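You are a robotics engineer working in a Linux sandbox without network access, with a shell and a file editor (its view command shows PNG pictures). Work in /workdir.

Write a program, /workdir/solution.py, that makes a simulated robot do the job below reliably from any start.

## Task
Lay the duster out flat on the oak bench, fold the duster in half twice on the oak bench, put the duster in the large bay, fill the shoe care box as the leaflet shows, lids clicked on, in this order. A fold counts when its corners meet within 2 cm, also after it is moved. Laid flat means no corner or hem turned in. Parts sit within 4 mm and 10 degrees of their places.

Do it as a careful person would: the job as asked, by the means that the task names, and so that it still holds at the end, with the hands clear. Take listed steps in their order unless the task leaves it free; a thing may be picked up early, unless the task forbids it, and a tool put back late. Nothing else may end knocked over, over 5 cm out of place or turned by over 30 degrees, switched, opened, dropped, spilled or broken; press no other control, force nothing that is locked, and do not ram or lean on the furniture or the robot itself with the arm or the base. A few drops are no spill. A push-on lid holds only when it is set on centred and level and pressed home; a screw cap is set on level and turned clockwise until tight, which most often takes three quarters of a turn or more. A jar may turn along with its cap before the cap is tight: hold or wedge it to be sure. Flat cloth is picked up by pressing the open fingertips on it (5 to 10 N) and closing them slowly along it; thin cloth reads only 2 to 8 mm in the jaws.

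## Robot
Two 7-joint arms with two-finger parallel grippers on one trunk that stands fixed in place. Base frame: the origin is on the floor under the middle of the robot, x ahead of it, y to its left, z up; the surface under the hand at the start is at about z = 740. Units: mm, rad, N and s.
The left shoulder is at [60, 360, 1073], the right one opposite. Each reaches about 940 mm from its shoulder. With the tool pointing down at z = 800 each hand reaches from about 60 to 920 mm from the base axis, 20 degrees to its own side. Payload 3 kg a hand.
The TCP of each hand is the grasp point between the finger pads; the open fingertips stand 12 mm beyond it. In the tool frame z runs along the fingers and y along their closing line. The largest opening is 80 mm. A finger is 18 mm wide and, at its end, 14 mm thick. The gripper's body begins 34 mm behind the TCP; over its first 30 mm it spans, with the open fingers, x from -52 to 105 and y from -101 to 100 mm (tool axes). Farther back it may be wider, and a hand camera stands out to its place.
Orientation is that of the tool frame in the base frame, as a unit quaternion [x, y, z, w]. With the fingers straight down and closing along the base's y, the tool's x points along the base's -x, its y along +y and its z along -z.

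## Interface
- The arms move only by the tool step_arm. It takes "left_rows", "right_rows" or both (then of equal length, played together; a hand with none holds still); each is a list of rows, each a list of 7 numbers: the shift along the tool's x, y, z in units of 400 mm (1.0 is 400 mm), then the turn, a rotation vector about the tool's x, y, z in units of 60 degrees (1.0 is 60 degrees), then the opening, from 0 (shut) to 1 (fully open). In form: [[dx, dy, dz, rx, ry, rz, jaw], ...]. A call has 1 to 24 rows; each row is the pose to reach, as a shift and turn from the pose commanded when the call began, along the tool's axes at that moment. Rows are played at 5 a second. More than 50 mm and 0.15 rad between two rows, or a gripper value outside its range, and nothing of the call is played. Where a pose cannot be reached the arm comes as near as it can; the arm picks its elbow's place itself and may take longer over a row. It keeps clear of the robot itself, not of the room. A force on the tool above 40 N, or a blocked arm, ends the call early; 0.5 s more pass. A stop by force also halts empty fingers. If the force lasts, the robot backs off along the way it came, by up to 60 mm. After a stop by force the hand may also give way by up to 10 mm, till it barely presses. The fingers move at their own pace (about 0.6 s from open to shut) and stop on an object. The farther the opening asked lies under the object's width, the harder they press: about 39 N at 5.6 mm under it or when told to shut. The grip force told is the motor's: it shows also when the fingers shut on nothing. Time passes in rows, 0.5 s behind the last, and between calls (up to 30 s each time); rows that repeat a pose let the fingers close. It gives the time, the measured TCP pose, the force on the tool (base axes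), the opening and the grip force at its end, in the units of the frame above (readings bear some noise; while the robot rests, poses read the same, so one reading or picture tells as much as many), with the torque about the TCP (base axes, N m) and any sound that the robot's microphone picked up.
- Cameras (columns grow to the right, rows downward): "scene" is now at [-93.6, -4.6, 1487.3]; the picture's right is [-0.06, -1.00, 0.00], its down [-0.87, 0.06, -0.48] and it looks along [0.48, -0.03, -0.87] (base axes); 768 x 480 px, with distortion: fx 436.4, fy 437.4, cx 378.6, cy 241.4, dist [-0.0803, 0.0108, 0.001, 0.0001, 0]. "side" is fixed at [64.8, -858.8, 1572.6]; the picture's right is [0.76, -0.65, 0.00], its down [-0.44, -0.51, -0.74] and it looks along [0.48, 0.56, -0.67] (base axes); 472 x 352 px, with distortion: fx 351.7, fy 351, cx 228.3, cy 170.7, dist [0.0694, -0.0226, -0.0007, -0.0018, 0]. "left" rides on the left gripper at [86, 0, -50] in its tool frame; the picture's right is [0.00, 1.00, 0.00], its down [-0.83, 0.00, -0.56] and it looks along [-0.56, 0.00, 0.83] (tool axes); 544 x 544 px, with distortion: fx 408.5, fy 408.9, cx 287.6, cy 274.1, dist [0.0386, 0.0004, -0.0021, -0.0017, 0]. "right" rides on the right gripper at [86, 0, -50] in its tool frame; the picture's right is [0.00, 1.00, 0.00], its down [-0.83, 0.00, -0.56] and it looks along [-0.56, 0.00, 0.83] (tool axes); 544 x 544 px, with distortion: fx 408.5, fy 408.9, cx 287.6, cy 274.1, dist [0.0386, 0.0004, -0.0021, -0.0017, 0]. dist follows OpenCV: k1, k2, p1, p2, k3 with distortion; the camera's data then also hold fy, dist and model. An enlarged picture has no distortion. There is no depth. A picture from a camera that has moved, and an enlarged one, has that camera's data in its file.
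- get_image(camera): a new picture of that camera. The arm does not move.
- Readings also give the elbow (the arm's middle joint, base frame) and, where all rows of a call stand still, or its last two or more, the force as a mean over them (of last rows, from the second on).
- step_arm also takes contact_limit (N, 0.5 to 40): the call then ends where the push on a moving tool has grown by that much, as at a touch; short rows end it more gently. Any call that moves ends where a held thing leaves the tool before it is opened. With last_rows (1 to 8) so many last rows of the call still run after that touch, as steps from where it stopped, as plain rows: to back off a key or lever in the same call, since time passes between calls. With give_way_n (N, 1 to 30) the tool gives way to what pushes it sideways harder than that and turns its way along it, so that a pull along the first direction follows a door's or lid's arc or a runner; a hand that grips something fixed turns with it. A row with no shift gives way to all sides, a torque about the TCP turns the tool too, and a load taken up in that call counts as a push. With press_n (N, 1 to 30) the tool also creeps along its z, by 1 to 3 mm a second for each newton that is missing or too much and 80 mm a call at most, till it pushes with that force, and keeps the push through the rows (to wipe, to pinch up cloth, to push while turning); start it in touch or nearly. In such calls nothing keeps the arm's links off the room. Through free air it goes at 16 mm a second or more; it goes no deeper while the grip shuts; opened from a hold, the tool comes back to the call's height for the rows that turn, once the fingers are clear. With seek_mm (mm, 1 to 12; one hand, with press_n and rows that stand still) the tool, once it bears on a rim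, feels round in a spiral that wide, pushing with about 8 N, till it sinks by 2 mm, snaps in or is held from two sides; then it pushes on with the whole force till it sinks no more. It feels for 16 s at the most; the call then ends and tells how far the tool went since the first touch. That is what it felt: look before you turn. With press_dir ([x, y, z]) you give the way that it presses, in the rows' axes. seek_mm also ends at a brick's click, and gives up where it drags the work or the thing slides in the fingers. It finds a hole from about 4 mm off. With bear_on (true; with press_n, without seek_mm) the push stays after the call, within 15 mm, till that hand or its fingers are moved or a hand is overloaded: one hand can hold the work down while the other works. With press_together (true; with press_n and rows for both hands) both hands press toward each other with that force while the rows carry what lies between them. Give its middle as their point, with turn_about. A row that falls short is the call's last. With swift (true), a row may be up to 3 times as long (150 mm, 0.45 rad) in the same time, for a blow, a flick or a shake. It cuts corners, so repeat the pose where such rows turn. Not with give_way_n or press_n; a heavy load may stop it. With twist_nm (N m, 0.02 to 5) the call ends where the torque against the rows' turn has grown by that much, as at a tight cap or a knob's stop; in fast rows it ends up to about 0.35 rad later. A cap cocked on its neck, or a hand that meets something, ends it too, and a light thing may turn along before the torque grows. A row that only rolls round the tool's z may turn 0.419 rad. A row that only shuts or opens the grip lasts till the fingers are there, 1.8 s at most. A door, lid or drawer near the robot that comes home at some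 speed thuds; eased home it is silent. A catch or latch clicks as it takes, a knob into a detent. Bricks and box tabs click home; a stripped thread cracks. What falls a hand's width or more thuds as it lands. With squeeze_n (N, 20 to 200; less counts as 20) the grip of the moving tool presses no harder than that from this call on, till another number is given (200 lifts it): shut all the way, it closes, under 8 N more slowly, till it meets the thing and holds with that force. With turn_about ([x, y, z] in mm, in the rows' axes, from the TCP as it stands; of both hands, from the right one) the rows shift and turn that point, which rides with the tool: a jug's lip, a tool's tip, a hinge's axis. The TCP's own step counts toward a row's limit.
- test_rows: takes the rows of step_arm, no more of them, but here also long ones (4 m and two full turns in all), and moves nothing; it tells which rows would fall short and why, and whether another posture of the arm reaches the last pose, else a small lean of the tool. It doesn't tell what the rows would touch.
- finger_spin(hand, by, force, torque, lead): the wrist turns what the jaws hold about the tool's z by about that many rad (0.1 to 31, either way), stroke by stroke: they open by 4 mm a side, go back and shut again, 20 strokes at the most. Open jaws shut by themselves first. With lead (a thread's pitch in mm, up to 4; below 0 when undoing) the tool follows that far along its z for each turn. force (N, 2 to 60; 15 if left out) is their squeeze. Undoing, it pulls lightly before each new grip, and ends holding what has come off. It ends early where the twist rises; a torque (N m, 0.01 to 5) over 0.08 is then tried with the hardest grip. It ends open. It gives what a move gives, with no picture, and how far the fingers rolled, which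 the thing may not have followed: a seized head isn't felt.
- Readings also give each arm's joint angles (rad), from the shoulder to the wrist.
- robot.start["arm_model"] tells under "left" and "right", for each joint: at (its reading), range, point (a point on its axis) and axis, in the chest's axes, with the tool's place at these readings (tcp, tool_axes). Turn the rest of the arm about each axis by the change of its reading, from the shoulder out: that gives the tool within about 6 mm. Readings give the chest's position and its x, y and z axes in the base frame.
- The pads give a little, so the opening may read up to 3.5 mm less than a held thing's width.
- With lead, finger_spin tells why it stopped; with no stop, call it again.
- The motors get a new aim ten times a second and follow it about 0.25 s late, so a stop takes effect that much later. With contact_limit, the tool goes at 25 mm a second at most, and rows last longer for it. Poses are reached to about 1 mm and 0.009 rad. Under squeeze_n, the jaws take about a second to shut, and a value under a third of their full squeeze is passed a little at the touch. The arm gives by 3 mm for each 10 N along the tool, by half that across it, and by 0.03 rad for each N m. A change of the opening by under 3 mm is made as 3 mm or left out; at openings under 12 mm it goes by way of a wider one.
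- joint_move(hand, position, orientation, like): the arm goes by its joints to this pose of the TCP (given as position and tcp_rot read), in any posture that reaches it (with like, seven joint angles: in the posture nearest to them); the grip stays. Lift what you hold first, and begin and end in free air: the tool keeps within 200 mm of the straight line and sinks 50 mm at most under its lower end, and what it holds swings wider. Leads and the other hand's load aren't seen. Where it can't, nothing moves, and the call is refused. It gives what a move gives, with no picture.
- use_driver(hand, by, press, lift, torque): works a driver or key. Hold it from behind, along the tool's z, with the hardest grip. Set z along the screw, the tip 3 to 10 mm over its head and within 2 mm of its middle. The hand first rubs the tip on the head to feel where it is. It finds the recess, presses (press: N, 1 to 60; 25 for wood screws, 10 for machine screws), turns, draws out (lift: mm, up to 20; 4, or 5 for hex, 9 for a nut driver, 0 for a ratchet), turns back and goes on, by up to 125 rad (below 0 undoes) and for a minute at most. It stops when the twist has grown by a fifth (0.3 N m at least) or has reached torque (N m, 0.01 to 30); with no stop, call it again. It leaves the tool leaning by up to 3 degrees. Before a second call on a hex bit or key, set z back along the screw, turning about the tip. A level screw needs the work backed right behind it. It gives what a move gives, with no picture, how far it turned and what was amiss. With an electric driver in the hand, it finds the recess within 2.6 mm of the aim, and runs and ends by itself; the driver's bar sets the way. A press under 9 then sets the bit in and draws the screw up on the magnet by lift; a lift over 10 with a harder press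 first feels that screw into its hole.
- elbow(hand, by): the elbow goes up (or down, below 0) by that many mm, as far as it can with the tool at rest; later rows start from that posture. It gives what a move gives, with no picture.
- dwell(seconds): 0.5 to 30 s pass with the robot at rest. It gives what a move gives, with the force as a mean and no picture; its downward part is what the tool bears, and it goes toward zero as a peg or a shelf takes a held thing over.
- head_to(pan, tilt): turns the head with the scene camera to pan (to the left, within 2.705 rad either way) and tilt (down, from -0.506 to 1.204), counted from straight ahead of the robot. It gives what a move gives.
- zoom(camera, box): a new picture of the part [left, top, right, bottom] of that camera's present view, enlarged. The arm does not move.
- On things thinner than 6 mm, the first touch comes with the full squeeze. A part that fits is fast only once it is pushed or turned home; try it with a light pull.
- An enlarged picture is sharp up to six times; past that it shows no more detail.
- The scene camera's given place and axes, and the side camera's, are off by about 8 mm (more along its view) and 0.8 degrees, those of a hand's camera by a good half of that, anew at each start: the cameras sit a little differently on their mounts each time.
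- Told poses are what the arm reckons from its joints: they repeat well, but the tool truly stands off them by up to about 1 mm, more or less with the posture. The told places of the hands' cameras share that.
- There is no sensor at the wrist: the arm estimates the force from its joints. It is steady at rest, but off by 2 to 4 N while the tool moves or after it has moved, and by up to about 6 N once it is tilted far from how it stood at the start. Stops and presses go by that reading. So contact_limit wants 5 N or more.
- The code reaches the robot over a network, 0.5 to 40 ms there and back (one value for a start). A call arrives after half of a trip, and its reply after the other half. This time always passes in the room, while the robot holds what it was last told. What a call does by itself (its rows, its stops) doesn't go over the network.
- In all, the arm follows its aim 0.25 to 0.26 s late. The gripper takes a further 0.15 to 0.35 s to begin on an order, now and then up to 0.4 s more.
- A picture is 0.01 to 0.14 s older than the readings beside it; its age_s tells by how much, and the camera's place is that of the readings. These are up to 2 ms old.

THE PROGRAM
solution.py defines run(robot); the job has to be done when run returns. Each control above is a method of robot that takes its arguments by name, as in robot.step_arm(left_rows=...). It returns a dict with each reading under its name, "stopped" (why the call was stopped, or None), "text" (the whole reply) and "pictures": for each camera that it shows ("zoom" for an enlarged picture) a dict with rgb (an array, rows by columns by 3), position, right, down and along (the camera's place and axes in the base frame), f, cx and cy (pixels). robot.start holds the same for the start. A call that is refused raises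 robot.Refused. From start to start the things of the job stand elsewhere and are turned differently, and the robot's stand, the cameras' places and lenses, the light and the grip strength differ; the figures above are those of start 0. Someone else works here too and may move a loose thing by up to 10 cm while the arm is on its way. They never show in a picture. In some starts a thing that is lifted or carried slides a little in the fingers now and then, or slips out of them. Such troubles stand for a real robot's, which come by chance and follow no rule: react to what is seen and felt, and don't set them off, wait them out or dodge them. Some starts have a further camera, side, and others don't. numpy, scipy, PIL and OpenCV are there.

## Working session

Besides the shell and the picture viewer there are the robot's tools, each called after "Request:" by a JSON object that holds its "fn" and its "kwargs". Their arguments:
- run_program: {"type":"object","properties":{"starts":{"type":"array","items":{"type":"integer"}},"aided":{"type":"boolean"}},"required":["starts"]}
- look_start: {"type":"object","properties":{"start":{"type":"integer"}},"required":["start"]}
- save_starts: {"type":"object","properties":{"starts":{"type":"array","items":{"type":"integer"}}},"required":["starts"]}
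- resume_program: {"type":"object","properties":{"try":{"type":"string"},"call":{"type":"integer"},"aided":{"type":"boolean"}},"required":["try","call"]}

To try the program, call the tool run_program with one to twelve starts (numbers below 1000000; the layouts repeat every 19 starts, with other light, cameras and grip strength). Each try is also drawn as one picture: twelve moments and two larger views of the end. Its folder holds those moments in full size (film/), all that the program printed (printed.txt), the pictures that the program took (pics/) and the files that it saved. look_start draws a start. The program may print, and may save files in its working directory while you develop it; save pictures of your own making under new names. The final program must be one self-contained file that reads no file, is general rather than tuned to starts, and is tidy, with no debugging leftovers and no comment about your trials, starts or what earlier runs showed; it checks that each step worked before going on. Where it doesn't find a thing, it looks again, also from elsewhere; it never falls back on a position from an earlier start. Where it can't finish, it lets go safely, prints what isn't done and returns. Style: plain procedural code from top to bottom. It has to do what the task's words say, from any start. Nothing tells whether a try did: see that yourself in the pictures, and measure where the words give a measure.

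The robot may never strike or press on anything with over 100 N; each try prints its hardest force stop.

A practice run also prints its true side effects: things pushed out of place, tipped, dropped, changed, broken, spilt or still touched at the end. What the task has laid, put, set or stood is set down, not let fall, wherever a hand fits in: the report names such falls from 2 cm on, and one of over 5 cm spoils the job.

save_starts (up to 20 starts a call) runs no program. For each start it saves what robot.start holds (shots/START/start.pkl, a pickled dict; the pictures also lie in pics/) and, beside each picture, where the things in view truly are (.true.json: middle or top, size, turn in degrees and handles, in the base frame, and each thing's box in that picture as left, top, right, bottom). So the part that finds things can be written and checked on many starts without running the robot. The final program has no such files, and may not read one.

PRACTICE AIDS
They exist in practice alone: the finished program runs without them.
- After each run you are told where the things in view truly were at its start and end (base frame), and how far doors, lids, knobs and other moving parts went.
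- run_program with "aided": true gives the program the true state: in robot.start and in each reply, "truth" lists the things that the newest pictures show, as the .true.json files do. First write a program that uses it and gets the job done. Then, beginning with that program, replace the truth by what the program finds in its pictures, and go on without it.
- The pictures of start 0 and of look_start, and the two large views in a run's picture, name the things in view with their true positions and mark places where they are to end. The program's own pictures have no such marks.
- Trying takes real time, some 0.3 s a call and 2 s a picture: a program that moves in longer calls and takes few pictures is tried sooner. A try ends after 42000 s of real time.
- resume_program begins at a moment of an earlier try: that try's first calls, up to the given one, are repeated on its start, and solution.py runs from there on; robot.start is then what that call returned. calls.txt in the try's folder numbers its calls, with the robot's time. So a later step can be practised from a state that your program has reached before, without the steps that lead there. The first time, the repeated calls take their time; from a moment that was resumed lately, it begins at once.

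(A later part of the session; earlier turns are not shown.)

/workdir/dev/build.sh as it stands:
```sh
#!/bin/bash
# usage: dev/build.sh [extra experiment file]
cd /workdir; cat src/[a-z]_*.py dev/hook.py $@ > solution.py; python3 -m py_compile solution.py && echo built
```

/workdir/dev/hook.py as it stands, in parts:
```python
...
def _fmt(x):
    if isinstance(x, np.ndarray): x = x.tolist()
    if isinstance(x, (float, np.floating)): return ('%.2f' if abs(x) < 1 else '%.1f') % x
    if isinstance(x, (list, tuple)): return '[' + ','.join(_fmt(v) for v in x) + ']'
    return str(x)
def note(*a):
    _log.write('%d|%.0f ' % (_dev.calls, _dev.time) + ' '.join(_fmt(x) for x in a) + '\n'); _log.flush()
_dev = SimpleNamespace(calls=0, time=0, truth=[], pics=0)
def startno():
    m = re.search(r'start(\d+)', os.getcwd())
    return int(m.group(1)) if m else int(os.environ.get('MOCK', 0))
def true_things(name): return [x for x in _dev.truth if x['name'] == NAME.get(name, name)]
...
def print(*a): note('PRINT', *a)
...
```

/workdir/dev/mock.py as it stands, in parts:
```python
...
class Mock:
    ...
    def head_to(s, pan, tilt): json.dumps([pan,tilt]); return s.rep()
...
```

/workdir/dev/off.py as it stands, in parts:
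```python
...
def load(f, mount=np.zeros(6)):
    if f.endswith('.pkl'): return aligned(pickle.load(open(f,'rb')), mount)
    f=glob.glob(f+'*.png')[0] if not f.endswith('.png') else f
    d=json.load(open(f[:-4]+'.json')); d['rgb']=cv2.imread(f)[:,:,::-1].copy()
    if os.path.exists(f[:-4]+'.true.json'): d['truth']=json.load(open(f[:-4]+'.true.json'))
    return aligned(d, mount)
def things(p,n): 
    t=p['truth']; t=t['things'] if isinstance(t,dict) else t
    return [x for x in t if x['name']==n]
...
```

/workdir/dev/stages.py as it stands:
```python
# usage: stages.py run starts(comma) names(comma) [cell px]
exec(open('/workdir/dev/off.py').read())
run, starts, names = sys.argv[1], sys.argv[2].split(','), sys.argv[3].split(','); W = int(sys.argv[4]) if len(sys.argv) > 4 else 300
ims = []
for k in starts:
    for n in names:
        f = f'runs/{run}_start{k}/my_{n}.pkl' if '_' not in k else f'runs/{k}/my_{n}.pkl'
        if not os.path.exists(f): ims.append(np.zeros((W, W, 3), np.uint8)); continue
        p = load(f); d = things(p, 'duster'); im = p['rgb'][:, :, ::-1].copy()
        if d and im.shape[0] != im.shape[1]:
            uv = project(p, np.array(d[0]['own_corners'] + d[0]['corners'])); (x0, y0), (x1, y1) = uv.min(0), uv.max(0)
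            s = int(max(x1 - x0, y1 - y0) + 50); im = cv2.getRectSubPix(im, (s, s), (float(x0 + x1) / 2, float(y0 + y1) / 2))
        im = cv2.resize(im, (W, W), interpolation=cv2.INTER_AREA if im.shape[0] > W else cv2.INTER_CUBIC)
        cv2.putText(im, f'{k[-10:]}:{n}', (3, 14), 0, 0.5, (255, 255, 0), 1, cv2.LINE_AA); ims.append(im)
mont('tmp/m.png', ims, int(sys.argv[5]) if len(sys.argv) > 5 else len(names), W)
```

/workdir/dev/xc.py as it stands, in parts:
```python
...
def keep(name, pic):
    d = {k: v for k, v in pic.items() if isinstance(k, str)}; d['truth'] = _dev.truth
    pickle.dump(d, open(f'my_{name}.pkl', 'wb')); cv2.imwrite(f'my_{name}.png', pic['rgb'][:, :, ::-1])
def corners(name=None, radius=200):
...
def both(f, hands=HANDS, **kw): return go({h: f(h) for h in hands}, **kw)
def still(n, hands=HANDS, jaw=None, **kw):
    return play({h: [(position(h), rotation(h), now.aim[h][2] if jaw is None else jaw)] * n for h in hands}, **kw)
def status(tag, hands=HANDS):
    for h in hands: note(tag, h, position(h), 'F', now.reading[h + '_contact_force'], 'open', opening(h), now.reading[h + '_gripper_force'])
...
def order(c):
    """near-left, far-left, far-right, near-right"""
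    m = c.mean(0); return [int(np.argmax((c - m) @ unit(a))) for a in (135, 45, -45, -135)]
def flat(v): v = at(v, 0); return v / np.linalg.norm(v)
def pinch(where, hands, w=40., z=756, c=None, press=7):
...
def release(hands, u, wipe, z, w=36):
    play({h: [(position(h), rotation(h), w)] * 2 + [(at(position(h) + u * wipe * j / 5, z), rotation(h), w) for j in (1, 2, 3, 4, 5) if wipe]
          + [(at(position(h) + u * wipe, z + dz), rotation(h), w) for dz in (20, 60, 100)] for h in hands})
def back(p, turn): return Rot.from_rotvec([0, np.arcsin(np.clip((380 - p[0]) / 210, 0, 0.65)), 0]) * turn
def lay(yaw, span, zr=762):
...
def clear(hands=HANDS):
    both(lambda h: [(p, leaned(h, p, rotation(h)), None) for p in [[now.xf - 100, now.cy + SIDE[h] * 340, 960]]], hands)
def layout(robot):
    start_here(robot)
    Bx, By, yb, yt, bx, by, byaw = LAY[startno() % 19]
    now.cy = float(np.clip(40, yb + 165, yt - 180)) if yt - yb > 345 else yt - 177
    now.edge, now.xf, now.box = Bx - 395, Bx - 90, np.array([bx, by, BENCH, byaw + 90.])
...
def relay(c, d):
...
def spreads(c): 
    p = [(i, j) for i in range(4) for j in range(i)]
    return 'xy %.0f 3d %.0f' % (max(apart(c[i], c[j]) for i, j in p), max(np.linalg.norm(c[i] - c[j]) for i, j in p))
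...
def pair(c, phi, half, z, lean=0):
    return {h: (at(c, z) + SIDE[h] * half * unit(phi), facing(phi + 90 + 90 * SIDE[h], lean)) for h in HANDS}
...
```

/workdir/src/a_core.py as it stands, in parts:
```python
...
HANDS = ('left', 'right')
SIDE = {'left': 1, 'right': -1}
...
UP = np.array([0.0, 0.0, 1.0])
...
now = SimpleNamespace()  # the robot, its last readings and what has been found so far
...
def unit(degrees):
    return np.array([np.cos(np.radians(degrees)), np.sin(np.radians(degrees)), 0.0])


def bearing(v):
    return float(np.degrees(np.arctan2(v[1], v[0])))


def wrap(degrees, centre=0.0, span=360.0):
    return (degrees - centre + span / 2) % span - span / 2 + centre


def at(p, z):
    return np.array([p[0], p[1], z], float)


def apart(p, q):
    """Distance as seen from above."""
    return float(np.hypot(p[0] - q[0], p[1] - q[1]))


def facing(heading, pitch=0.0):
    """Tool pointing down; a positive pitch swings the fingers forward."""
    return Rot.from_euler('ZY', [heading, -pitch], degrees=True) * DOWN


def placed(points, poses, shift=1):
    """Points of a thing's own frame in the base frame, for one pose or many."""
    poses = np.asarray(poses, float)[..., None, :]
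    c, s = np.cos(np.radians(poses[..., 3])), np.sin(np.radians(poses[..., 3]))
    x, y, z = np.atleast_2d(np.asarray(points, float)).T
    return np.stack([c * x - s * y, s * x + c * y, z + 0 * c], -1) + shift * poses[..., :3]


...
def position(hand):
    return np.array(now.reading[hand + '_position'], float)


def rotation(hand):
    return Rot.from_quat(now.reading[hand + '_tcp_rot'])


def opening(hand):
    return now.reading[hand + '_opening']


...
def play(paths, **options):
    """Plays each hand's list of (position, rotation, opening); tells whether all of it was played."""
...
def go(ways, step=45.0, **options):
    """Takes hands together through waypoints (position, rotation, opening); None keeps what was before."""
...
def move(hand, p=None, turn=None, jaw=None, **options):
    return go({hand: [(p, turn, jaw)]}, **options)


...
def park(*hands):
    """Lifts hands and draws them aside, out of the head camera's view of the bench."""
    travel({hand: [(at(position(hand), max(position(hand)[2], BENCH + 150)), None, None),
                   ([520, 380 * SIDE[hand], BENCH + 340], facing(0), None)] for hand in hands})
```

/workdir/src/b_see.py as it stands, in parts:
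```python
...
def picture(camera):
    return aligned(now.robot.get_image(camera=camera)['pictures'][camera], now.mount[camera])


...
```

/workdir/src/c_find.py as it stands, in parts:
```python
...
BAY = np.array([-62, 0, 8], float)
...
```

View /workdir/start0/pics/000_scene.png

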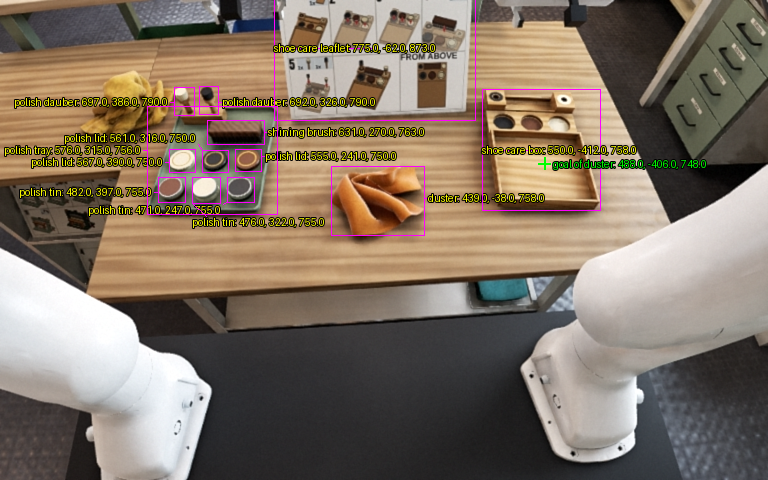

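```bash
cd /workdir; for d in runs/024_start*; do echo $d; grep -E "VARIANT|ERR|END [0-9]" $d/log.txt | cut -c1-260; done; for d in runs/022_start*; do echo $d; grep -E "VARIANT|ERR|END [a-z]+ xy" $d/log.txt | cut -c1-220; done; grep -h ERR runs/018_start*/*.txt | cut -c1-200
```

```text
runs/024_start0
0|0 VARIANT 36 44 0 7
40|74 ERR1 [-36.0,51.0,1.0] [-32.0,47.0,0.00]
53|95 ERR2 [[0.00,0.00,0.00],[-10.0,30.0,1.0],[-11.0,46.0,0.00],[-54.0,-2.0,9.0]] xy 64 3d 65
67|119 END 40 xy 67 3d 67 [[44.0,-18.0,17.0],[10.0,-8.0,1.0],[0.00,0.00,0.00],[3.0,-67.0,4.0]] [[-71,-56,15],[47,-93,12],[91,55,20],[-51,85,20]]
runs/024_start1
0|0 VARIANT 36 60 0 7
40|80 ERR1 [-6.0,-7.0,0.00] [7.0,-5.0,-5.0]
53|103 ERR2 [[-55.0,109.0,3.0],[-50.0,11.0,2.0],[0.00,0.00,0.00],[-61.0,115.0,6.0]] xy 130 3d 130
66|126 END 50 xy 162 3d 162 [[-105.0,-123.0,10.0],[-44.0,-27.0,16.0],[0.00,0.00,0.00],[-109.0,-120.0,11.0]] [[-60,-78,1],[37,-53,12],[78,150,-6],[11,135,7]]
runs/024_start11
0|0 VARIANT 52 44 8 10
48|89 ERR1 [-40.0,-21.0,-1.0] [23.0,-6.0,0.00]
61|110 ERR2 [[14.0,141.0,6.0],[0.00,0.00,0.00],[53.0,-45.0,0.00],[-28.0,138.0,2.0]] xy 200 3d 200
74|133 END 40 xy 94 3d 97 [[16.0,26.0,13.0],[30.0,87.0,30.0],[35.0,87.0,2.0],[0.00,0.00,0.00]] [[-70,-59,8],[15,-65,11],[54,93,11],[-65,146,50]]
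runs/024_start12
0|0 VARIANT 52 60 8 10
44|84 ERR1 [8.0,-4.0,0.00] [17.0,-2.0,0.00]
runs/024_start15
0|0 VARIANT 52 76 8 10
40|77 ERR1 [-17.0,10.0,0.00] [-30.0,33.0,0.00]
53|95 ERR2 [[0.00,0.00,0.00],[15.0,49.0,1.0],[6.0,44.0,0.00],[-54.0,7.0,8.0]] xy 81 3d 81
66|118 END 60 xy 36 3d 36 [[0.00,0.00,0.00],[-27.0,24.0,4.0],[-18.0,17.0,3.0],[4.0,7.0,10.0]] [[-55,-83,7],[76,-70,2],[61,66,14],[-93,47,1]]
runs/024_start2
0|0 VARIANT 36 76 0 7
40|76 ERR1 [-35.0,25.0,0.00] [-14.0,7.0,0.00]
53|96 ERR2 [[0.00,0.00,0.00],[-2.0,33.0,3.0],[-4.0,20.0,5.0],[-35.0,23.0,3.0]] xy 42 3d 42
66|118 END 60 xy 47 3d 47 [[38.0,-27.0,3.0],[0.00,0.00,0.00],[36.0,-24.0,2.0],[24.0,-20.0,9.0]] [[-78,-60,13],[73,-64,1],[70,63,10],[-81,70,19]]
runs/024_start3
0|0 VARIANT 44 44 8 5
40|79 ERR1 [1.0,-9.0,-3.0] [13.0,-2.0,0.00]
53|98 ERR2 [[0.00,0.00,0.00],[35.0,-81.0,0.00],[58.0,-73.0,0.00],[18.0,-15.0,0.00]] xy 93 3d 93
66|120 END 40 xy 144 3d 144 [[-114.0,-66.0,9.0],[0.00,0.00,0.00],[-8.0,31.0,0.00],[-92.0,-27.0,8.0]] [[-70,-62,8],[17,-59,14],[73,109,28],[4,151,-7]]
runs/024_start6
0|0 VARIANT 44 60 8 5
40|80 ERR1 [8.0,15.0,0.00] [-7.0,1.0,-1.0]
53|102 ERR2 [[0.00,0.00,0.00],[16.0,20.0,1.0],[16.0,19.0,0.00],[-34.0,16.0,9.0]] xy 50 3d 51
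66|126 END 50 xy 49 3d 49 [[0.00,0.00,0.00],[-9.0,30.0,3.0],[-2.0,27.0,1.0],[-26.0,-16.0,0.00]] [[-65,-53,10],[56,-68,2],[58,87,2],[-75,78,18]]
runs/024_start9
0|0 VARIANT 44 76 8 5
40|78 ERR1 [-3.0,5.0,-4.0] [-14.0,-1.0,-2.0]
53|101 ERR2 [[-14.0,-16.0,6.0],[0.00,0.00,0.00],[-1.0,-6.0,1.0],[-44.0,-8.0,1.0]] xy 45 3d 45
66|132 END 60 xy 34 3d 36 [[15.0,0.00,24.0],[10.0,27.0,15.0],[31.0,14.0,13.0],[0.00,0.00,0.00]] [[-60,-75,3],[65,-80,1],[71,72,14],[-73,68,2]]
runs/022_start0
0|0 VARIANT 14 14 spine
runs/022_start1
0|0 VARIANT 14 42 spine
40|71 ERR1 42 [[-9.0,4.0,10.0],[9.0,5.0,13.0]]
50|92 ERR2 [[-9.0,4.0,10.0],[9.0,-277.0,13.0],[1.0,-283.0,0.00]] xy 287 3d 287
63|110 END spine xy 276 3d 276 [[-56,213,-7],[-66,-71,14],[65,-73,1],[88,197,-7]]
runs/022_start11
0|0 VARIANT 14 70 hems
48|76 ERR1 70 [[4.0,1.0,14.0],[8.0,0.00,15.0]]
58|96 ERR2 [[6.0,3.0,16.0],[4.0,47.0,33.0],[34.0,149.0,1.0]] xy 153 3d 153
71|113 END hems xy 164 3d 165 [[-123,119,5],[-7,-55,28],[76,-27,6],[-1,204,-4]]
runs/022_start12
0|0 VARIANT 40 14 middle
runs/022_start15
0|0 VARIANT 40 42 middle
40|78 ERR1 42 [[-48.0,-36.0,26.0],[10.0,13.0,2.0]]
50|96 ERR2 [[-51.0,-34.0,15.0],[-35.0,-30.0,41.0],[0.00,-175.0,0.00]] xy 175 3d 175
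63|118 END middle xy 172 3d 176 [[-137,168,-6],[-22,-17,8],[90,60,9],[-5,230,-7]]
runs/022_start18
0|0 VARIANT 40 70 middle
40|76 ERR1 70 [[-5.0,-2.0,5.0],[7.0,6.0,14.0]]
50|97 ERR2 [[-5.0,-1.0,2.0],[-20.0,18.0,3.0],[24.0,-181.0,0.00]] xy 204 3d 204
63|121 END middle xy 99 3d 99 [[-55,-34,16],[75,-56,1],[48,77,5],[-61,35,3]]
runs/022_start2
0|0 VARIANT 14 70 spine
40|73 ERR1 70 [[24.0,12.0,11.0],[18.0,5.0,13.0]]
50|89 ERR2 [[27.0,22.0,6.0],[14.0,7.0,8.0],[24.0,-159.0,8.0]] xy 181 3d 181
63|107 END spine xy 154 3d 154 [[-83,-31,6],[64,-62,13],[64,110,35],[-88,127,18]]
runs/022_start3
0|0 VARIANT 40 14 spine
40|74 ERR1 14 [[-12.0,-4.0,18.0],[-1.0,1.0,2.0]]
50|91 ERR2 [[-7.0,-6.0,13.0],[-20.0,22.0,9.0],[-7.0,-4.0,23.0]] xy 31 3d 32
63|110 END spine xy 37 3d 41 [[-68,-57,12],[68,-57,13],[63,96,1],[-83,80,3]]
runs/022_start5
0|0 VARIANT 40 42 spine
40|70 ERR1 42 [[-5.0,-1.0,11.0],[2.0,11.0,8.0]]
50|91 ERR2 [[-3.0,0.00,6.0],[-8.0,4.0,18.0],[-73.0,-106.0,5.0]] xy 129 3d 129
63|109 END spine xy 36 3d 37 [[-69,-58,1],[55,-64,13],[63,89,1],[-84,88,3]]
runs/022_start6
0|0 VARIANT 40 70 spine
runs/022_start7
0|0 VARIANT 14 14 hems
runs/022_start9
0|0 VARIANT 14 42 hems
40|67 ERR1 42 [[-10.0,3.0,17.0],[35.0,5.0,0.00]]
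50|85 ERR2 [[35.0,2.0,0.00],[-32.0,53.0,31.0],[48.0,157.0,0.00]] xy 164 3d 164
63|103 END hems xy 183 3d 185 [[-90,53,6],[69,-68,1],[96,88,23],[-30,168,-5]]
ERR1 762.5 [7.0, 39.0, 2.0] [8.0, -2.0, 9.0]
ERR1 762.5 [-7.0, 0.0, 19.0] [2.0, 11.0, 12.0]
ERR1 762.5 [-2.0, 6.0, 16.0] [3.0, 10.0, 12.0]
ERR2 14 46 3.5 768 [[2.0, 2.0, 4.0], [7.0, 1.0, 16.0], [16.0, 6.0, 19.0], [0.0, 0.0, 0.0]]
ERR1 762.5 [-3.0, 4.0, 17.0] [2.0, 9.0, 12.0]
ERR2 18 50 1 765 [[2.0, 4.0, 7.0], [57.0, 13.0, 12.0], [50.0, 16.0, 4.0], [0.0, 0.0, 0.0]]
ERR1 760 [-5.0, -6.0, 14.0] [1.0, 9.0, 13.0]
ERR2 11 40 2 768 [[2.0, 0.0, 1.0], [-19.0, 5.0, -1.0], [-7.0, 17.0, 15.0], [0.0, 0.0, 0.0]]
ERR1 760 [3.0, -2.0, 17.0] [10.0, 4.0, 11.0]
ERR2 18 50 1 765 [[9.0, 1.0, 5.0], [1.0, 2.0, 1.0], [8.0, 8.0, 23.0], [0.0, 0.0, 0.0]]
```

```bash
cd /workdir && python3 - <<'E'
exec(open('dev/off.py').read())
p=load('runs/024_start0/my_m.pkl'); print(json.dumps(things(p,'duster')[0])); print(json.dumps(things(p,'shoe care box')[0])[:1500])
E
ls runs/024_start0 runs/024_start0/film | head -60; python3 dev/stages.py 018 2,3,4,5 c,f,g,i 330
```

```text
{"name": "duster", "centre": [486.0, -409.0, 759.0], "corners": [[411.0, -454.0, 763.0], [526.0, -503.0, 760.0], [585.0, -360.0, 768.0], [446.0, -315.0, 768.0]], "top_z": 784.0, "own_corners": [[585.0, -360.0, 768.0], [551.0, -350.0, 752.0], [541.0, -342.0, 751.0], [544.0, -409.0, 755.0]], "lies_open": 0.27}
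{"name": "shoe care box", "centre": [550.0, -412.0, 758.0], "size": [210.0, 320.0, 36.0], "yaw": -96.0, "tilt": 0, "foot_top_z": [740.0, 776.0]}
runs/024_start0:
calls.txt
film
film.png
log.txt
my_a.pkl
my_a.png
my_b.pkl
my_b.png
my_c.pkl
my_c.png
my_d1.pkl
my_d1.png
my_e.pkl
my_e.png
my_f.pkl
my_f.png
my_g.pkl
my_g.png
my_g1.pkl
my_g1.png
my_g2.pkl
my_g2.png
my_h.pkl
my_h.png
my_h1.pkl
my_h1.png
my_i.pkl
my_i.png
my_j.pkl
my_j.png
my_j1.pkl
my_j1.png
my_k.pkl
my_k.png
my_m.pkl
my_m.png
my_m1.pkl
my_m1.png
pics
printed.txt
solution.py

runs/024_start0/film:
00_0s.png
01_3s.png
02_14s.png
03_20s.png
04_33s.png
05_48s.png
06_64s.png
07_77s.png
08_92s.png
09_100s.png
10_113s.png
11_119s.png
```

View /workdir/tmp/m.png

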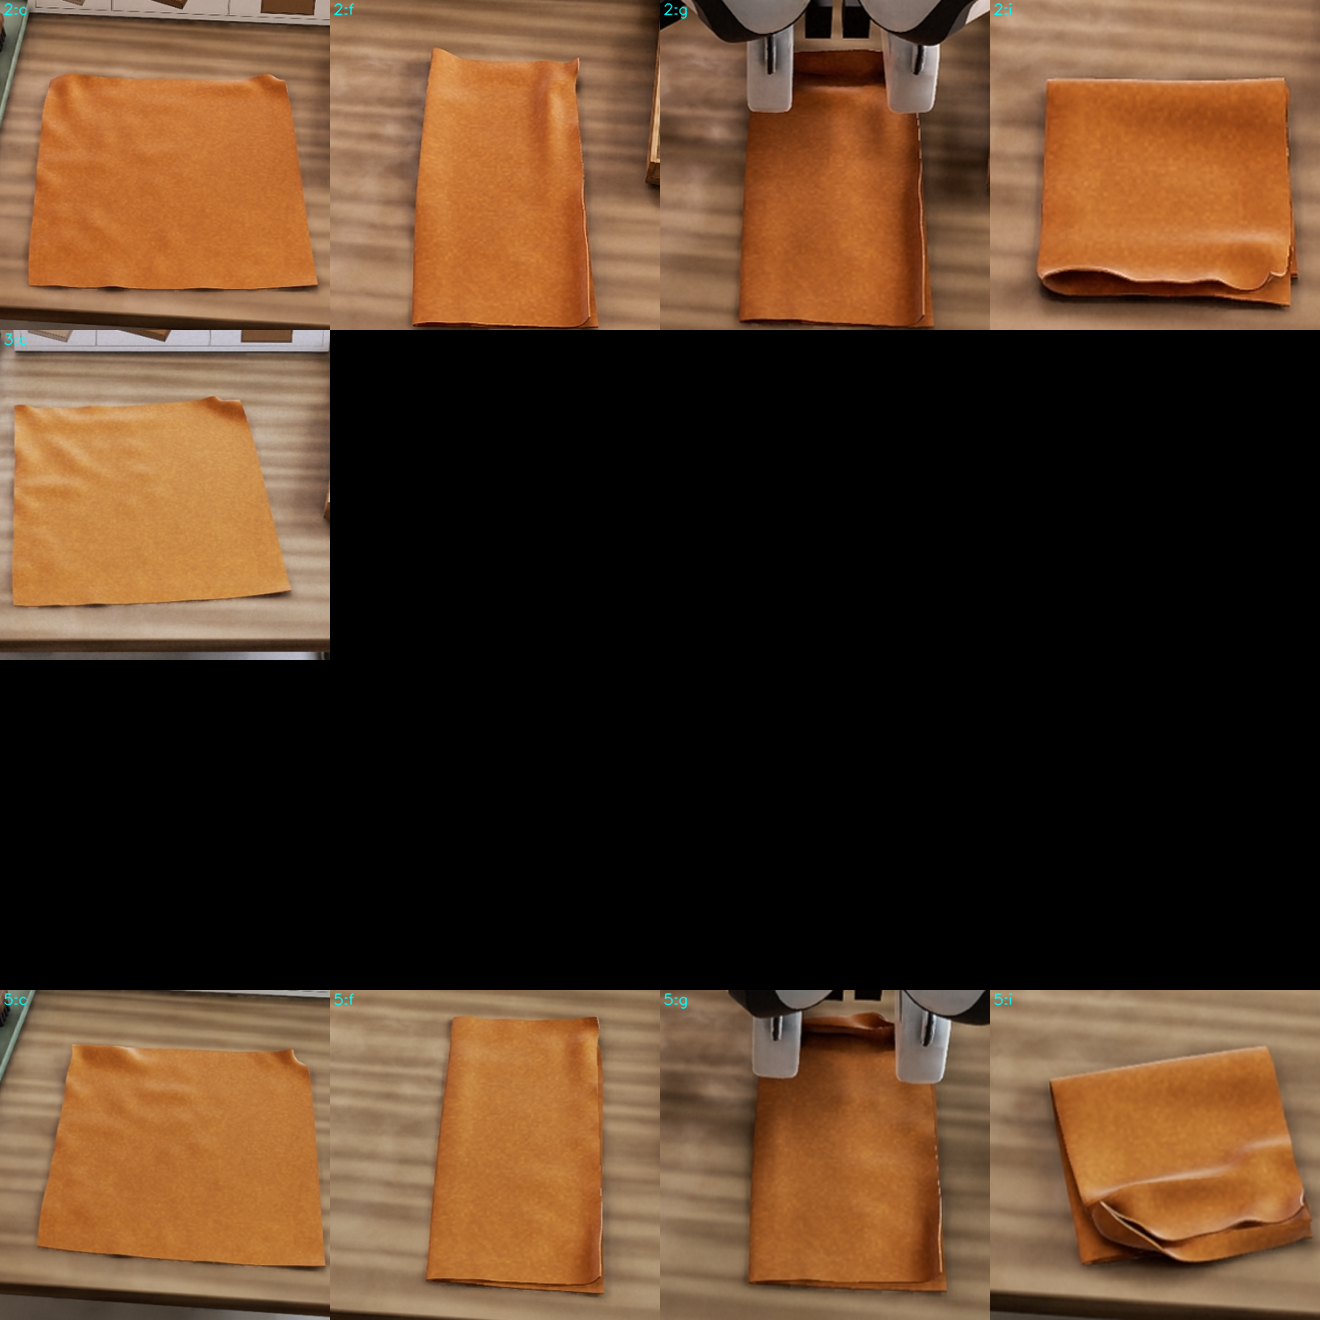

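```bash
cd /workdir && ls runs/019_start0/pics | head -60 | tr '\n' ' '; ls runs | tr '\n' ' '; python3 dev/stages.py 024 0,1,2,3 a,b 330 4
```

```text
002_start0 003_start0 004_start0 004_start1 004_start2 004_start3 005_start0 005_start10 005_start4 005_start5 005_start6 005_start7 005_start8 005_start9 006_start0 006_start4 006_start5 006_start6 006_start7 006_start8 007_start0 007_start13 007_start17 007_start4 007_start5 007_start6 008_start0 009_start1 009_start10 009_start13 009_start15 009_start17 009_start18 009_start2 009_start3 009_start4 009_start5 009_start6 009_start9 010_start13 011_start13 012_start13 013_start13 014_start13 015_start13 016_start13 017_start13 018_start10 018_start13 018_start17 018_start18 018_start2 018_start3 018_start4 018_start5 019_start1 019_start11 019_start12 019_start15 019_start18 019_start2 019_start6 019_start9 020_start2 020_start9 021_start2 022_start0 022_start1 022_start11 022_start12 022_start15 022_start18 022_start2 022_start3 022_start5 022_start6 022_start7 022_start9 023_start0 024_start0 024_start1 024_start11 024_start12 024_start15 024_start2 024_start3 024_start6 024_start9 ls: cannot access 'runs/019_start0/pics': No such file or directory
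```

View /workdir/tmp/m.png

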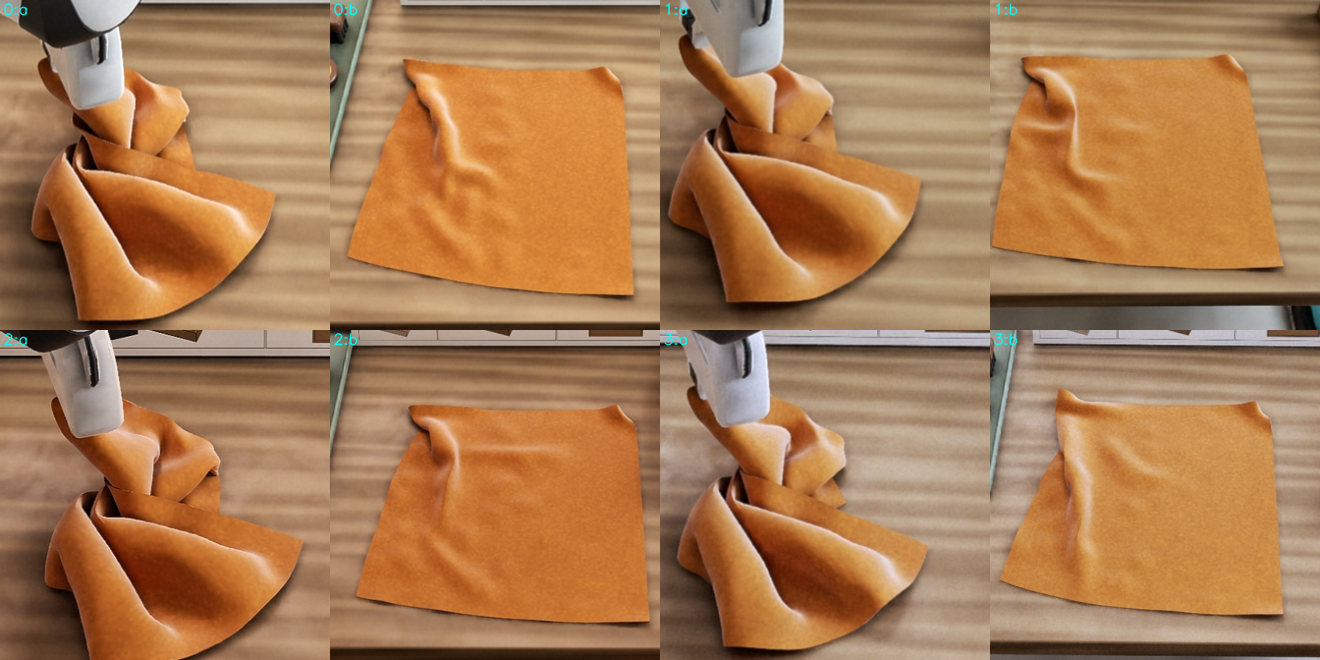

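```bash
cd /workdir
cat > dev/xs.py <<'E'
def rolled(R, u, deg):
    """lowers the finger on the side of u"""
    return Rot.from_rotvec(np.cross(UP, u) * np.radians(deg)) * R
def creep_pinch(t, u, w, z, press=7, step=5.):
    """t: hand -> (p, R); u points outward; the inner finger stands still"""
    go({h: [(at(p, 815), R, w), (at(p, z), R, w)] for h, (p, R) in t.items()})
    paths = {}
    for h, (p, R) in t.items():
        q = position(h); path = [(q, R, w)] * 3; n = min(9, int(round((w - 12) / step)))
        for j in np.linspace(w, 12, n + 1)[1:]:
            path += [(path[-1][0], R, j), (q - u * (w - j) / 2, R, j)]
        paths[h] = path + [(path[-1][0], R, 0)]
    play(paths, press_n=press, squeeze_n=60); status('creep', t)
def iron(hands, u, z):
    q = {h: position(h) for h in hands}
    go({h: [(at(q[h] + 4 * u, z + 24), None, 0), (at(q[h] + 2 * u, z + 14), None, 0)] for h in hands})
    go({h: [(at(q[h] - 7 * u, z), None, 0)] for h in hands}, step=4)
    still(3, hands, press_n=7); status('ironed', hands)
    go({h: [(position(h) + 60 * UP, None, 40)] for h in hands})
LAYIT = [(0, 1030), (60, 1000), (130, 945), (200, 890), (245, 865)]
def sfold(end, phi, I, J, tag, lean=0, short=4, z1=761):
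    half = apart(position('left'), position('right')) / 2 - 1; u = unit(phi - 90); s = unit(phi)
    mid = (position('left') + position('right')) / 2; phi0 = bearing(position('left') - position('right'))
    top = end + 45 * u
    def P(c, ph, z, l):
        return {h: (p, back(p, R) if abs(ph - 90) < 20 else R) for h, (p, R) in pair(c, ph, half, z, l).items()}
    poses = [P(mid, phi0, 830, 0), P(mid - [70, 0, 0], phi0, 950, 0), P(mid - [70, 0, 0], phi0, 1045, 0)]; mid = mid - [70, 0, 0]
    poses += [P(mid + (top - mid) * t, phi0 + (phi - phi0) * t, 1045, lean * t) for t in ((.25, .5, .75, 1) if abs(phi - phi0) > 20 else (1,))]
    ok = go({h: [(*p[h], None) for p in poses] for h in HANDS}, step=35); still(3)
    c = corners(tag + 'h', 230); note('hang', ok, [opening(h) for h in HANDS])
    ok = go({h: [(*P(top - d * u, phi, z, lean)[h], None) for d, z in LAYIT + [(190, 862), (140, 848)]] for h in HANDS}, step=25)
    c = corners(tag + 'l', 230); keep(tag + 'L', picture('left')); keep(tag + 'R', picture('right'))
    free = {h: c[J[h]].mean(0) for h in J}; held = {h: c[I[h]].mean(0) - position(h) for h in I}
    note('free', ok, {h: (c[J[h]] - end).round().tolist() for h in J}, 'held', {h: _fmt(held[h]) for h in I})
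    goal = {h: free[h] - (held[h] @ s) * s - short * u for h in J}
    if len(J) == 2: m = (goal['left'] + goal['right']) / 2; phi2 = wrap(bearing(goal['left'] - goal['right']), phi)
    else: h, = J; m = goal[h] - SIDE[h] * half * s; phi2 = phi
    mid = (position('left') + position('right')) / 2; D = apart(m, mid)
    poses = [P(mid + (m - mid) * t, phi + (phi2 - phi) * t, z1 + (848 - z1) * np.sin(np.pi / 2 * (1 - t)) ** 0.9, lean) for t in np.linspace(0, 1, 9)[1:]]
    play({h: [(*p[h], 0) for p in poses] for h in HANDS}); status('down')
    play({h: [(position(h), rotation(h), 36)] * 2 + [(position(h) + dz * UP, rotation(h), 36) for dz in (15, 30)] for h in HANDS})
    return u
def lay1(hl):
    lay({'left': hl, 'right': 45}, 255)
def spread2(robot, hl):
    layout(robot); _dev.truth = robot.start['truth']['things'] if isinstance(robot.start['truth'], dict) else robot.start['truth']
    c = np.array(true_things('duster')[0]['own_corners'])
    now.reading = robot.head_to(pan=0.0, tilt=0.9); park(*HANDS); corners()
    move('left', at(c[0], 900), facing(-127))
    pinch(lambda c, h, e: (c[0] - (11 + e) * unit(-37), facing(-127)), ['left'], w=40, c=c)
    go({'left': [(position('left') + 70 * UP, None, None), (at(c[3] + [130, 170, 0], 850), facing(-70), None)]}, step=35)
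    c = corners(); move('right', at(c[3], 900), facing(8))
    pinch(lambda c, h, e: (c[3] - (11 + e) * unit(-82), facing(8)), ['right'], c=c)
    lay1(hl); clear()
    now.focus = [now.xf - 130, now.cy, 740]
    return corners('b', 230)
def carry(kind, c, u1):
    """packet: second spine near, open side towards u1"""
    q = np.array(true_things('duster')[0]['corners']); k = order(q); hand = 'right'; bay = placed(BAY, now.box)[0]; mid = q.mean(0)
    a = bearing(q[k[0]] - q[k[3]]) - 90; sg = np.sign(u1[1])
    if kind == 'spine': m, out, reach, inset, w, roll = (q[k[0]] + q[k[3]]) / 2, a + 180, 75, 14, 46, 3
    if kind == 'centre': m, out, reach, inset, w, roll = q[k[3] if sg > 0 else k[0]], a + 180 + 45 * sg, 106, 20, 54, 3
    if kind == 'corners': m, out, reach, inset, w, roll = c.mean(0), a + 45 * sg, 106, 17, 60, 4
    u = unit(out); R = facing(wrap(out + 90, 50, 180))
    goal = now.box[3] - (90 if kind == 'spine' else 135); v = unit(goal); turn = wrap(goal - out)
    h0 = min((out + 90 + 180 * j for j in range(-3, 3)), key=lambda x: max(abs(x - 40), abs(x + turn - 40))); R = facing(h0); R2 = facing(h0 + turn)
    note('carry', kind, out, h0, h0 + turn)
    move(hand, at(m, 880), R); creep_pinch({hand: (m - inset * u, rolled(R, u, roll))}, u, w, 763)
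    c1 = corners('j', 160); note('DRAG', c1 - c); keep('j1', picture(hand))
    L = 2 * reach; end = bay + (reach - 22) * v; hi = 790 + L - 20
    go({hand: [(at(position(hand) - 30 * u, 830), R, None), (at(position(hand) - 50 * u, hi), None, None)]}, step=25); corners('k', 160)
    go({hand: [(at(end - (L + 10) * v, hi), R2, None)] + [(at(end - f * L * v, 769 + g * (hi - 769)), None, None) for f, g in ((.67, .8), (.37, .53), (.13, .24), (0, 0))]}, step=25)
    status('set', [hand]); release([hand], v, 0, 769, 30); now.focus = bay
    go({hand: [(at(bay, 930), facing(now.box[3]), 80)]}); keep('m1', picture(hand)); park(hand); c = corners('m', 160)
    note('END', kind, spreads(c), placed(c - c[np.argmin(c[:, 2])], [0, 0, 0, -goal]).round().astype(int), placed(np.array(true_things('duster')[0]['corners']) - bay, [0, 0, 0, -now.box[3]]).astype(int))
E
cat > dev/x6.py <<'E'
STARTS = [0, 1, 2, 3, 5, 6, 9, 11, 15]
def main(robot):
    V = STARTS.index(startno()); hl = (-100, 10, 70)[V % 3]; kind = ('spine', 'centre', 'corners')[V // 3]; ironing = V % 2
    note('VARIANT', hl, kind, ironing)
    c = spread2(robot, hl)
    if true_things('duster')[0]['lies_open'] < 0.97: c = relay(c, 40)
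    k = order(c); cy = now.cy; I = {'left': k[1], 'right': k[2]}; J = {'left': k[0], 'right': k[3]}
    def where(c, h, e):
        s = flat(c[I['left']] - c[I['right']]); u = unit(bearing(s) - 90)
        return c[I[h]] - (9 + e) * u - SIDE[h] * 14 * s, facing(bearing(u) - 90 * SIDE[h])
    both(lambda h: [(at(where(c, h, 0)[0], 880), where(c, h, 0)[1], None)]); pinch(where, HANDS, c=c)
    phi = 180 if cy < 0 else 0; xs = now.edge + 180; now.focus = [xs, cy, 740]
    u1 = sfold(at([xs, cy], 0) + 65 * unit(phi - 90), phi, {h: [I[h]] for h in HANDS}, {h: [J[h]] for h in HANDS}, 'd', 6)
    c = corners('e', 200); note('ERR1', [placed(c[I[h]] - c[J[h]], [0, 0, 0, 90 - phi])[0] for h in HANDS])
    if ironing: iron(HANDS, u1, 756)
    both(lambda h: [(at(position(h), 930), None, None), (*pair([xs, cy], 90, 200, 960)[h], None)]); clear(); c = corners('f', 200)
    note('ERR1', [placed(c[I[h]] - c[J[h]], [0, 0, 0, 90 - phi])[0] for h in HANDS])
    far, near = ('right', 'left') if cy < 0 else ('left', 'right'); D = 'left' if u1[1] > 0 else 'right'
    held, free = [I[far], J[far]], [I[near], J[near]]
    u = flat(c[J[far]] - c[J[near]]); s = unit(bearing(u) + 90); R = {h: facing(bearing(u) - 90 * SIDE[h]) for h in HANDS}
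    t = {h: (c[held].mean(0) - 12 * u - SIDE[D] * (14 if h == D else 130) * s, rolled(R[h], u, 2)) for h in HANDS}
    both(lambda h: [(at(t[h][0], 880), R[h], None)]); creep_pinch(t, u, 44, 758)
    c1 = corners('g', 200); note('DRAG', c1 - c)
    sfold(at([now.xf - 25, cy], 0), 90, {D: held}, {D: free}, 'h', z1=764)
    c = corners(); note('ERR2', spreads(c), c[held + free[::-1]] - c[free[0]])
    if ironing: iron(HANDS, unit(0), 759)
    clear(); c = corners('i', 160); note('ERR2', spreads(c), c[held + free[::-1]] - c[free[0]])
    carry(kind, c, u1)
E
dev/build.sh dev/xc.py dev/xs.py dev/x6.py && python3 dev/mock.py 0 5 15 && tail -5 /tmp/mockrun/log.txt | cut -c1-300
```

```text
built
0 ok 62.5
5 ok 64.1
15 ok 66.5
    assert (np.linalg.norm(np.diff(a[:,:3],axis=0),axis=1)*400<=50*k).all(), 'row too long'
           ~~~~~~~~~~~~~~~~~~~~~~~~~~~~~~~~~~~~~~~~~~~~~~~~~~~~~~~~~~~~~~^^
AssertionError: row too long

39|66 END real 0.13
```

```bash
cd /workdir && cat /tmp/mockrun/log.txt | cut -c1-200 | tail -30
```

```text
24|42 span 215 251.0 [2.5,2.5] [[0.00,0.00,0.00],[0.00,0.00,0.00]]
26|48 laid left [705.0,170.8,762.0] F [0.00,0.00,0.00] open 2.5 40
26|48 laid right [705.0,-74.2,762.0] F [0.00,0.00,0.00] open 2.5 40
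29|52 CLOTH c [[600,150,741],[310,150,741],[310,-140,741],[600,-140,741]] 0.27 789.0
32|56 pinch0 left [591.0,136.0,756.0] F [0.00,0.00,0.00] open 2.5 40
32|56 pinch0 right [591.0,-126.0,756.0] F [0.00,0.00,0.00] open 2.5 40
35|62 CLOTH dh [[600,150,741],[310,150,741],[310,-140,741],[600,-140,741]] 0.27 789.0
35|62 hang True [2.5,2.5]
37|66 CLOTH dl [[600,150,741],[310,150,741],[310,-140,741],[600,-140,741]] 0.27 789.0
39|66 free True {'left': [[-270.0, 167.0, 741.0]], 'right': [[-270.0, -123.0, 741.0]]} held {'left': '[-110.0,71.7,-107.0]', 'right': '[150.0,-218.3,-107.0]'}
39|66 Traceback (most recent call last):
  File "/workdir/solution.py", line 691, in run
    try: (globals().get('main') or _run)(_Wrap(robot))
         ~~~~~~~~~~~~~~~~~~~~~~~~~~~~~~~^^^^^^^^^^^^^^
  File "/workdir/solution.py", line 915, in main
    u1 = sfold(at([xs, cy], 0) + 65 * unit(phi - 90), phi, {h: [I[h]] for h in HANDS}, {h: [J[h]] for h in HANDS}, 'd', 6)
  File "/workdir/solution.py", line 867, in sfold
    play({h: [(*p[h], 0) for p in poses] for h in HANDS}); status('down')
    ~~~~^^^^^^^^^^^^^^^^^^^^^^^^^^^^^^^^^^^^^^^^^^^^^^^^^
  File "/workdir/solution.py", line 106, in play
    now.reading = now.robot.step_arm(**rows, **options)
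                  ~~~~~~~~~~~~~~~~~~^^^^^^^^^^^^^^^^^^^
  File "/workdir/solution.py", line 673, in call
    r = getattr(s._r, name)(**kw); _dev.calls += 1; _dev.time = r.get('time', _dev.time)
  File "/workdir/dev/mock.py", line 22, in step_arm
    assert (np.linalg.norm(np.diff(a[:,:3],axis=0),axis=1)*400<=50*k).all(), 'row too long'
           ~~~~~~~~~~~~~~~~~~~~~~~~~~~~~~~~~~~~~~~~~~~~~~~~~~~~~~~~~~~~~~^^
AssertionError: row too long

39|66 END real 0.13
```

```bash
cd /workdir && sed -i "s/    play({h: \[(\*p\[h\], 0) for p in poses\] for h in HANDS}); status('down')/    go({h: [(*p[h], 0) for p in poses] for h in HANDS}); status('down')/" dev/xs.py && dev/build.sh dev/xc.py dev/xs.py dev/x6.py && for k in 0 5 15; do python3 dev/mock.py $k && tail -3 /tmp/mockrun/log.txt | cut -c1-200; done
```

```text
built
0 ok 117.8
74|118 CLOTH m [[600,150,741],[310,150,741],[310,-140,741],[600,-140,741]] 0.27 789.0
74|118 END spine xy 410 3d 410 [[0,0,0],[30,-288,0],[319,-258,0],[288,30,0]] [[52,564,-7],[-235,533,-7],[-205,245,-7],[83,275,-7]]
74|118 END real 0.35
5 ok 123.3
75|123 CLOTH m [[600,150,741],[310,150,741],[310,-140,741],[600,-140,741]] 0.27 789.0
75|123 END centre xy 410 3d 410 [[0,0,0],[229,-179,0],[407,50,0],[179,229,0]] [[3,457,-7],[-284,421,-7],[-248,134,-7],[39,169,-7]]
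75|123 END real 0.37
15 ok 124.8
76|125 CLOTH m [[600,150,741],[310,150,741],[310,-140,741],[600,-140,741]] 0.27 789.0
76|125 END corners xy 410 3d 410 [[0,0,0],[267,-113,0],[380,154,0],[113,267,0]] [[-156,369,-7],[-425,260,-7],[-316,-8,-7],[-47,100,-7]]
76|125 END real 0.36
```

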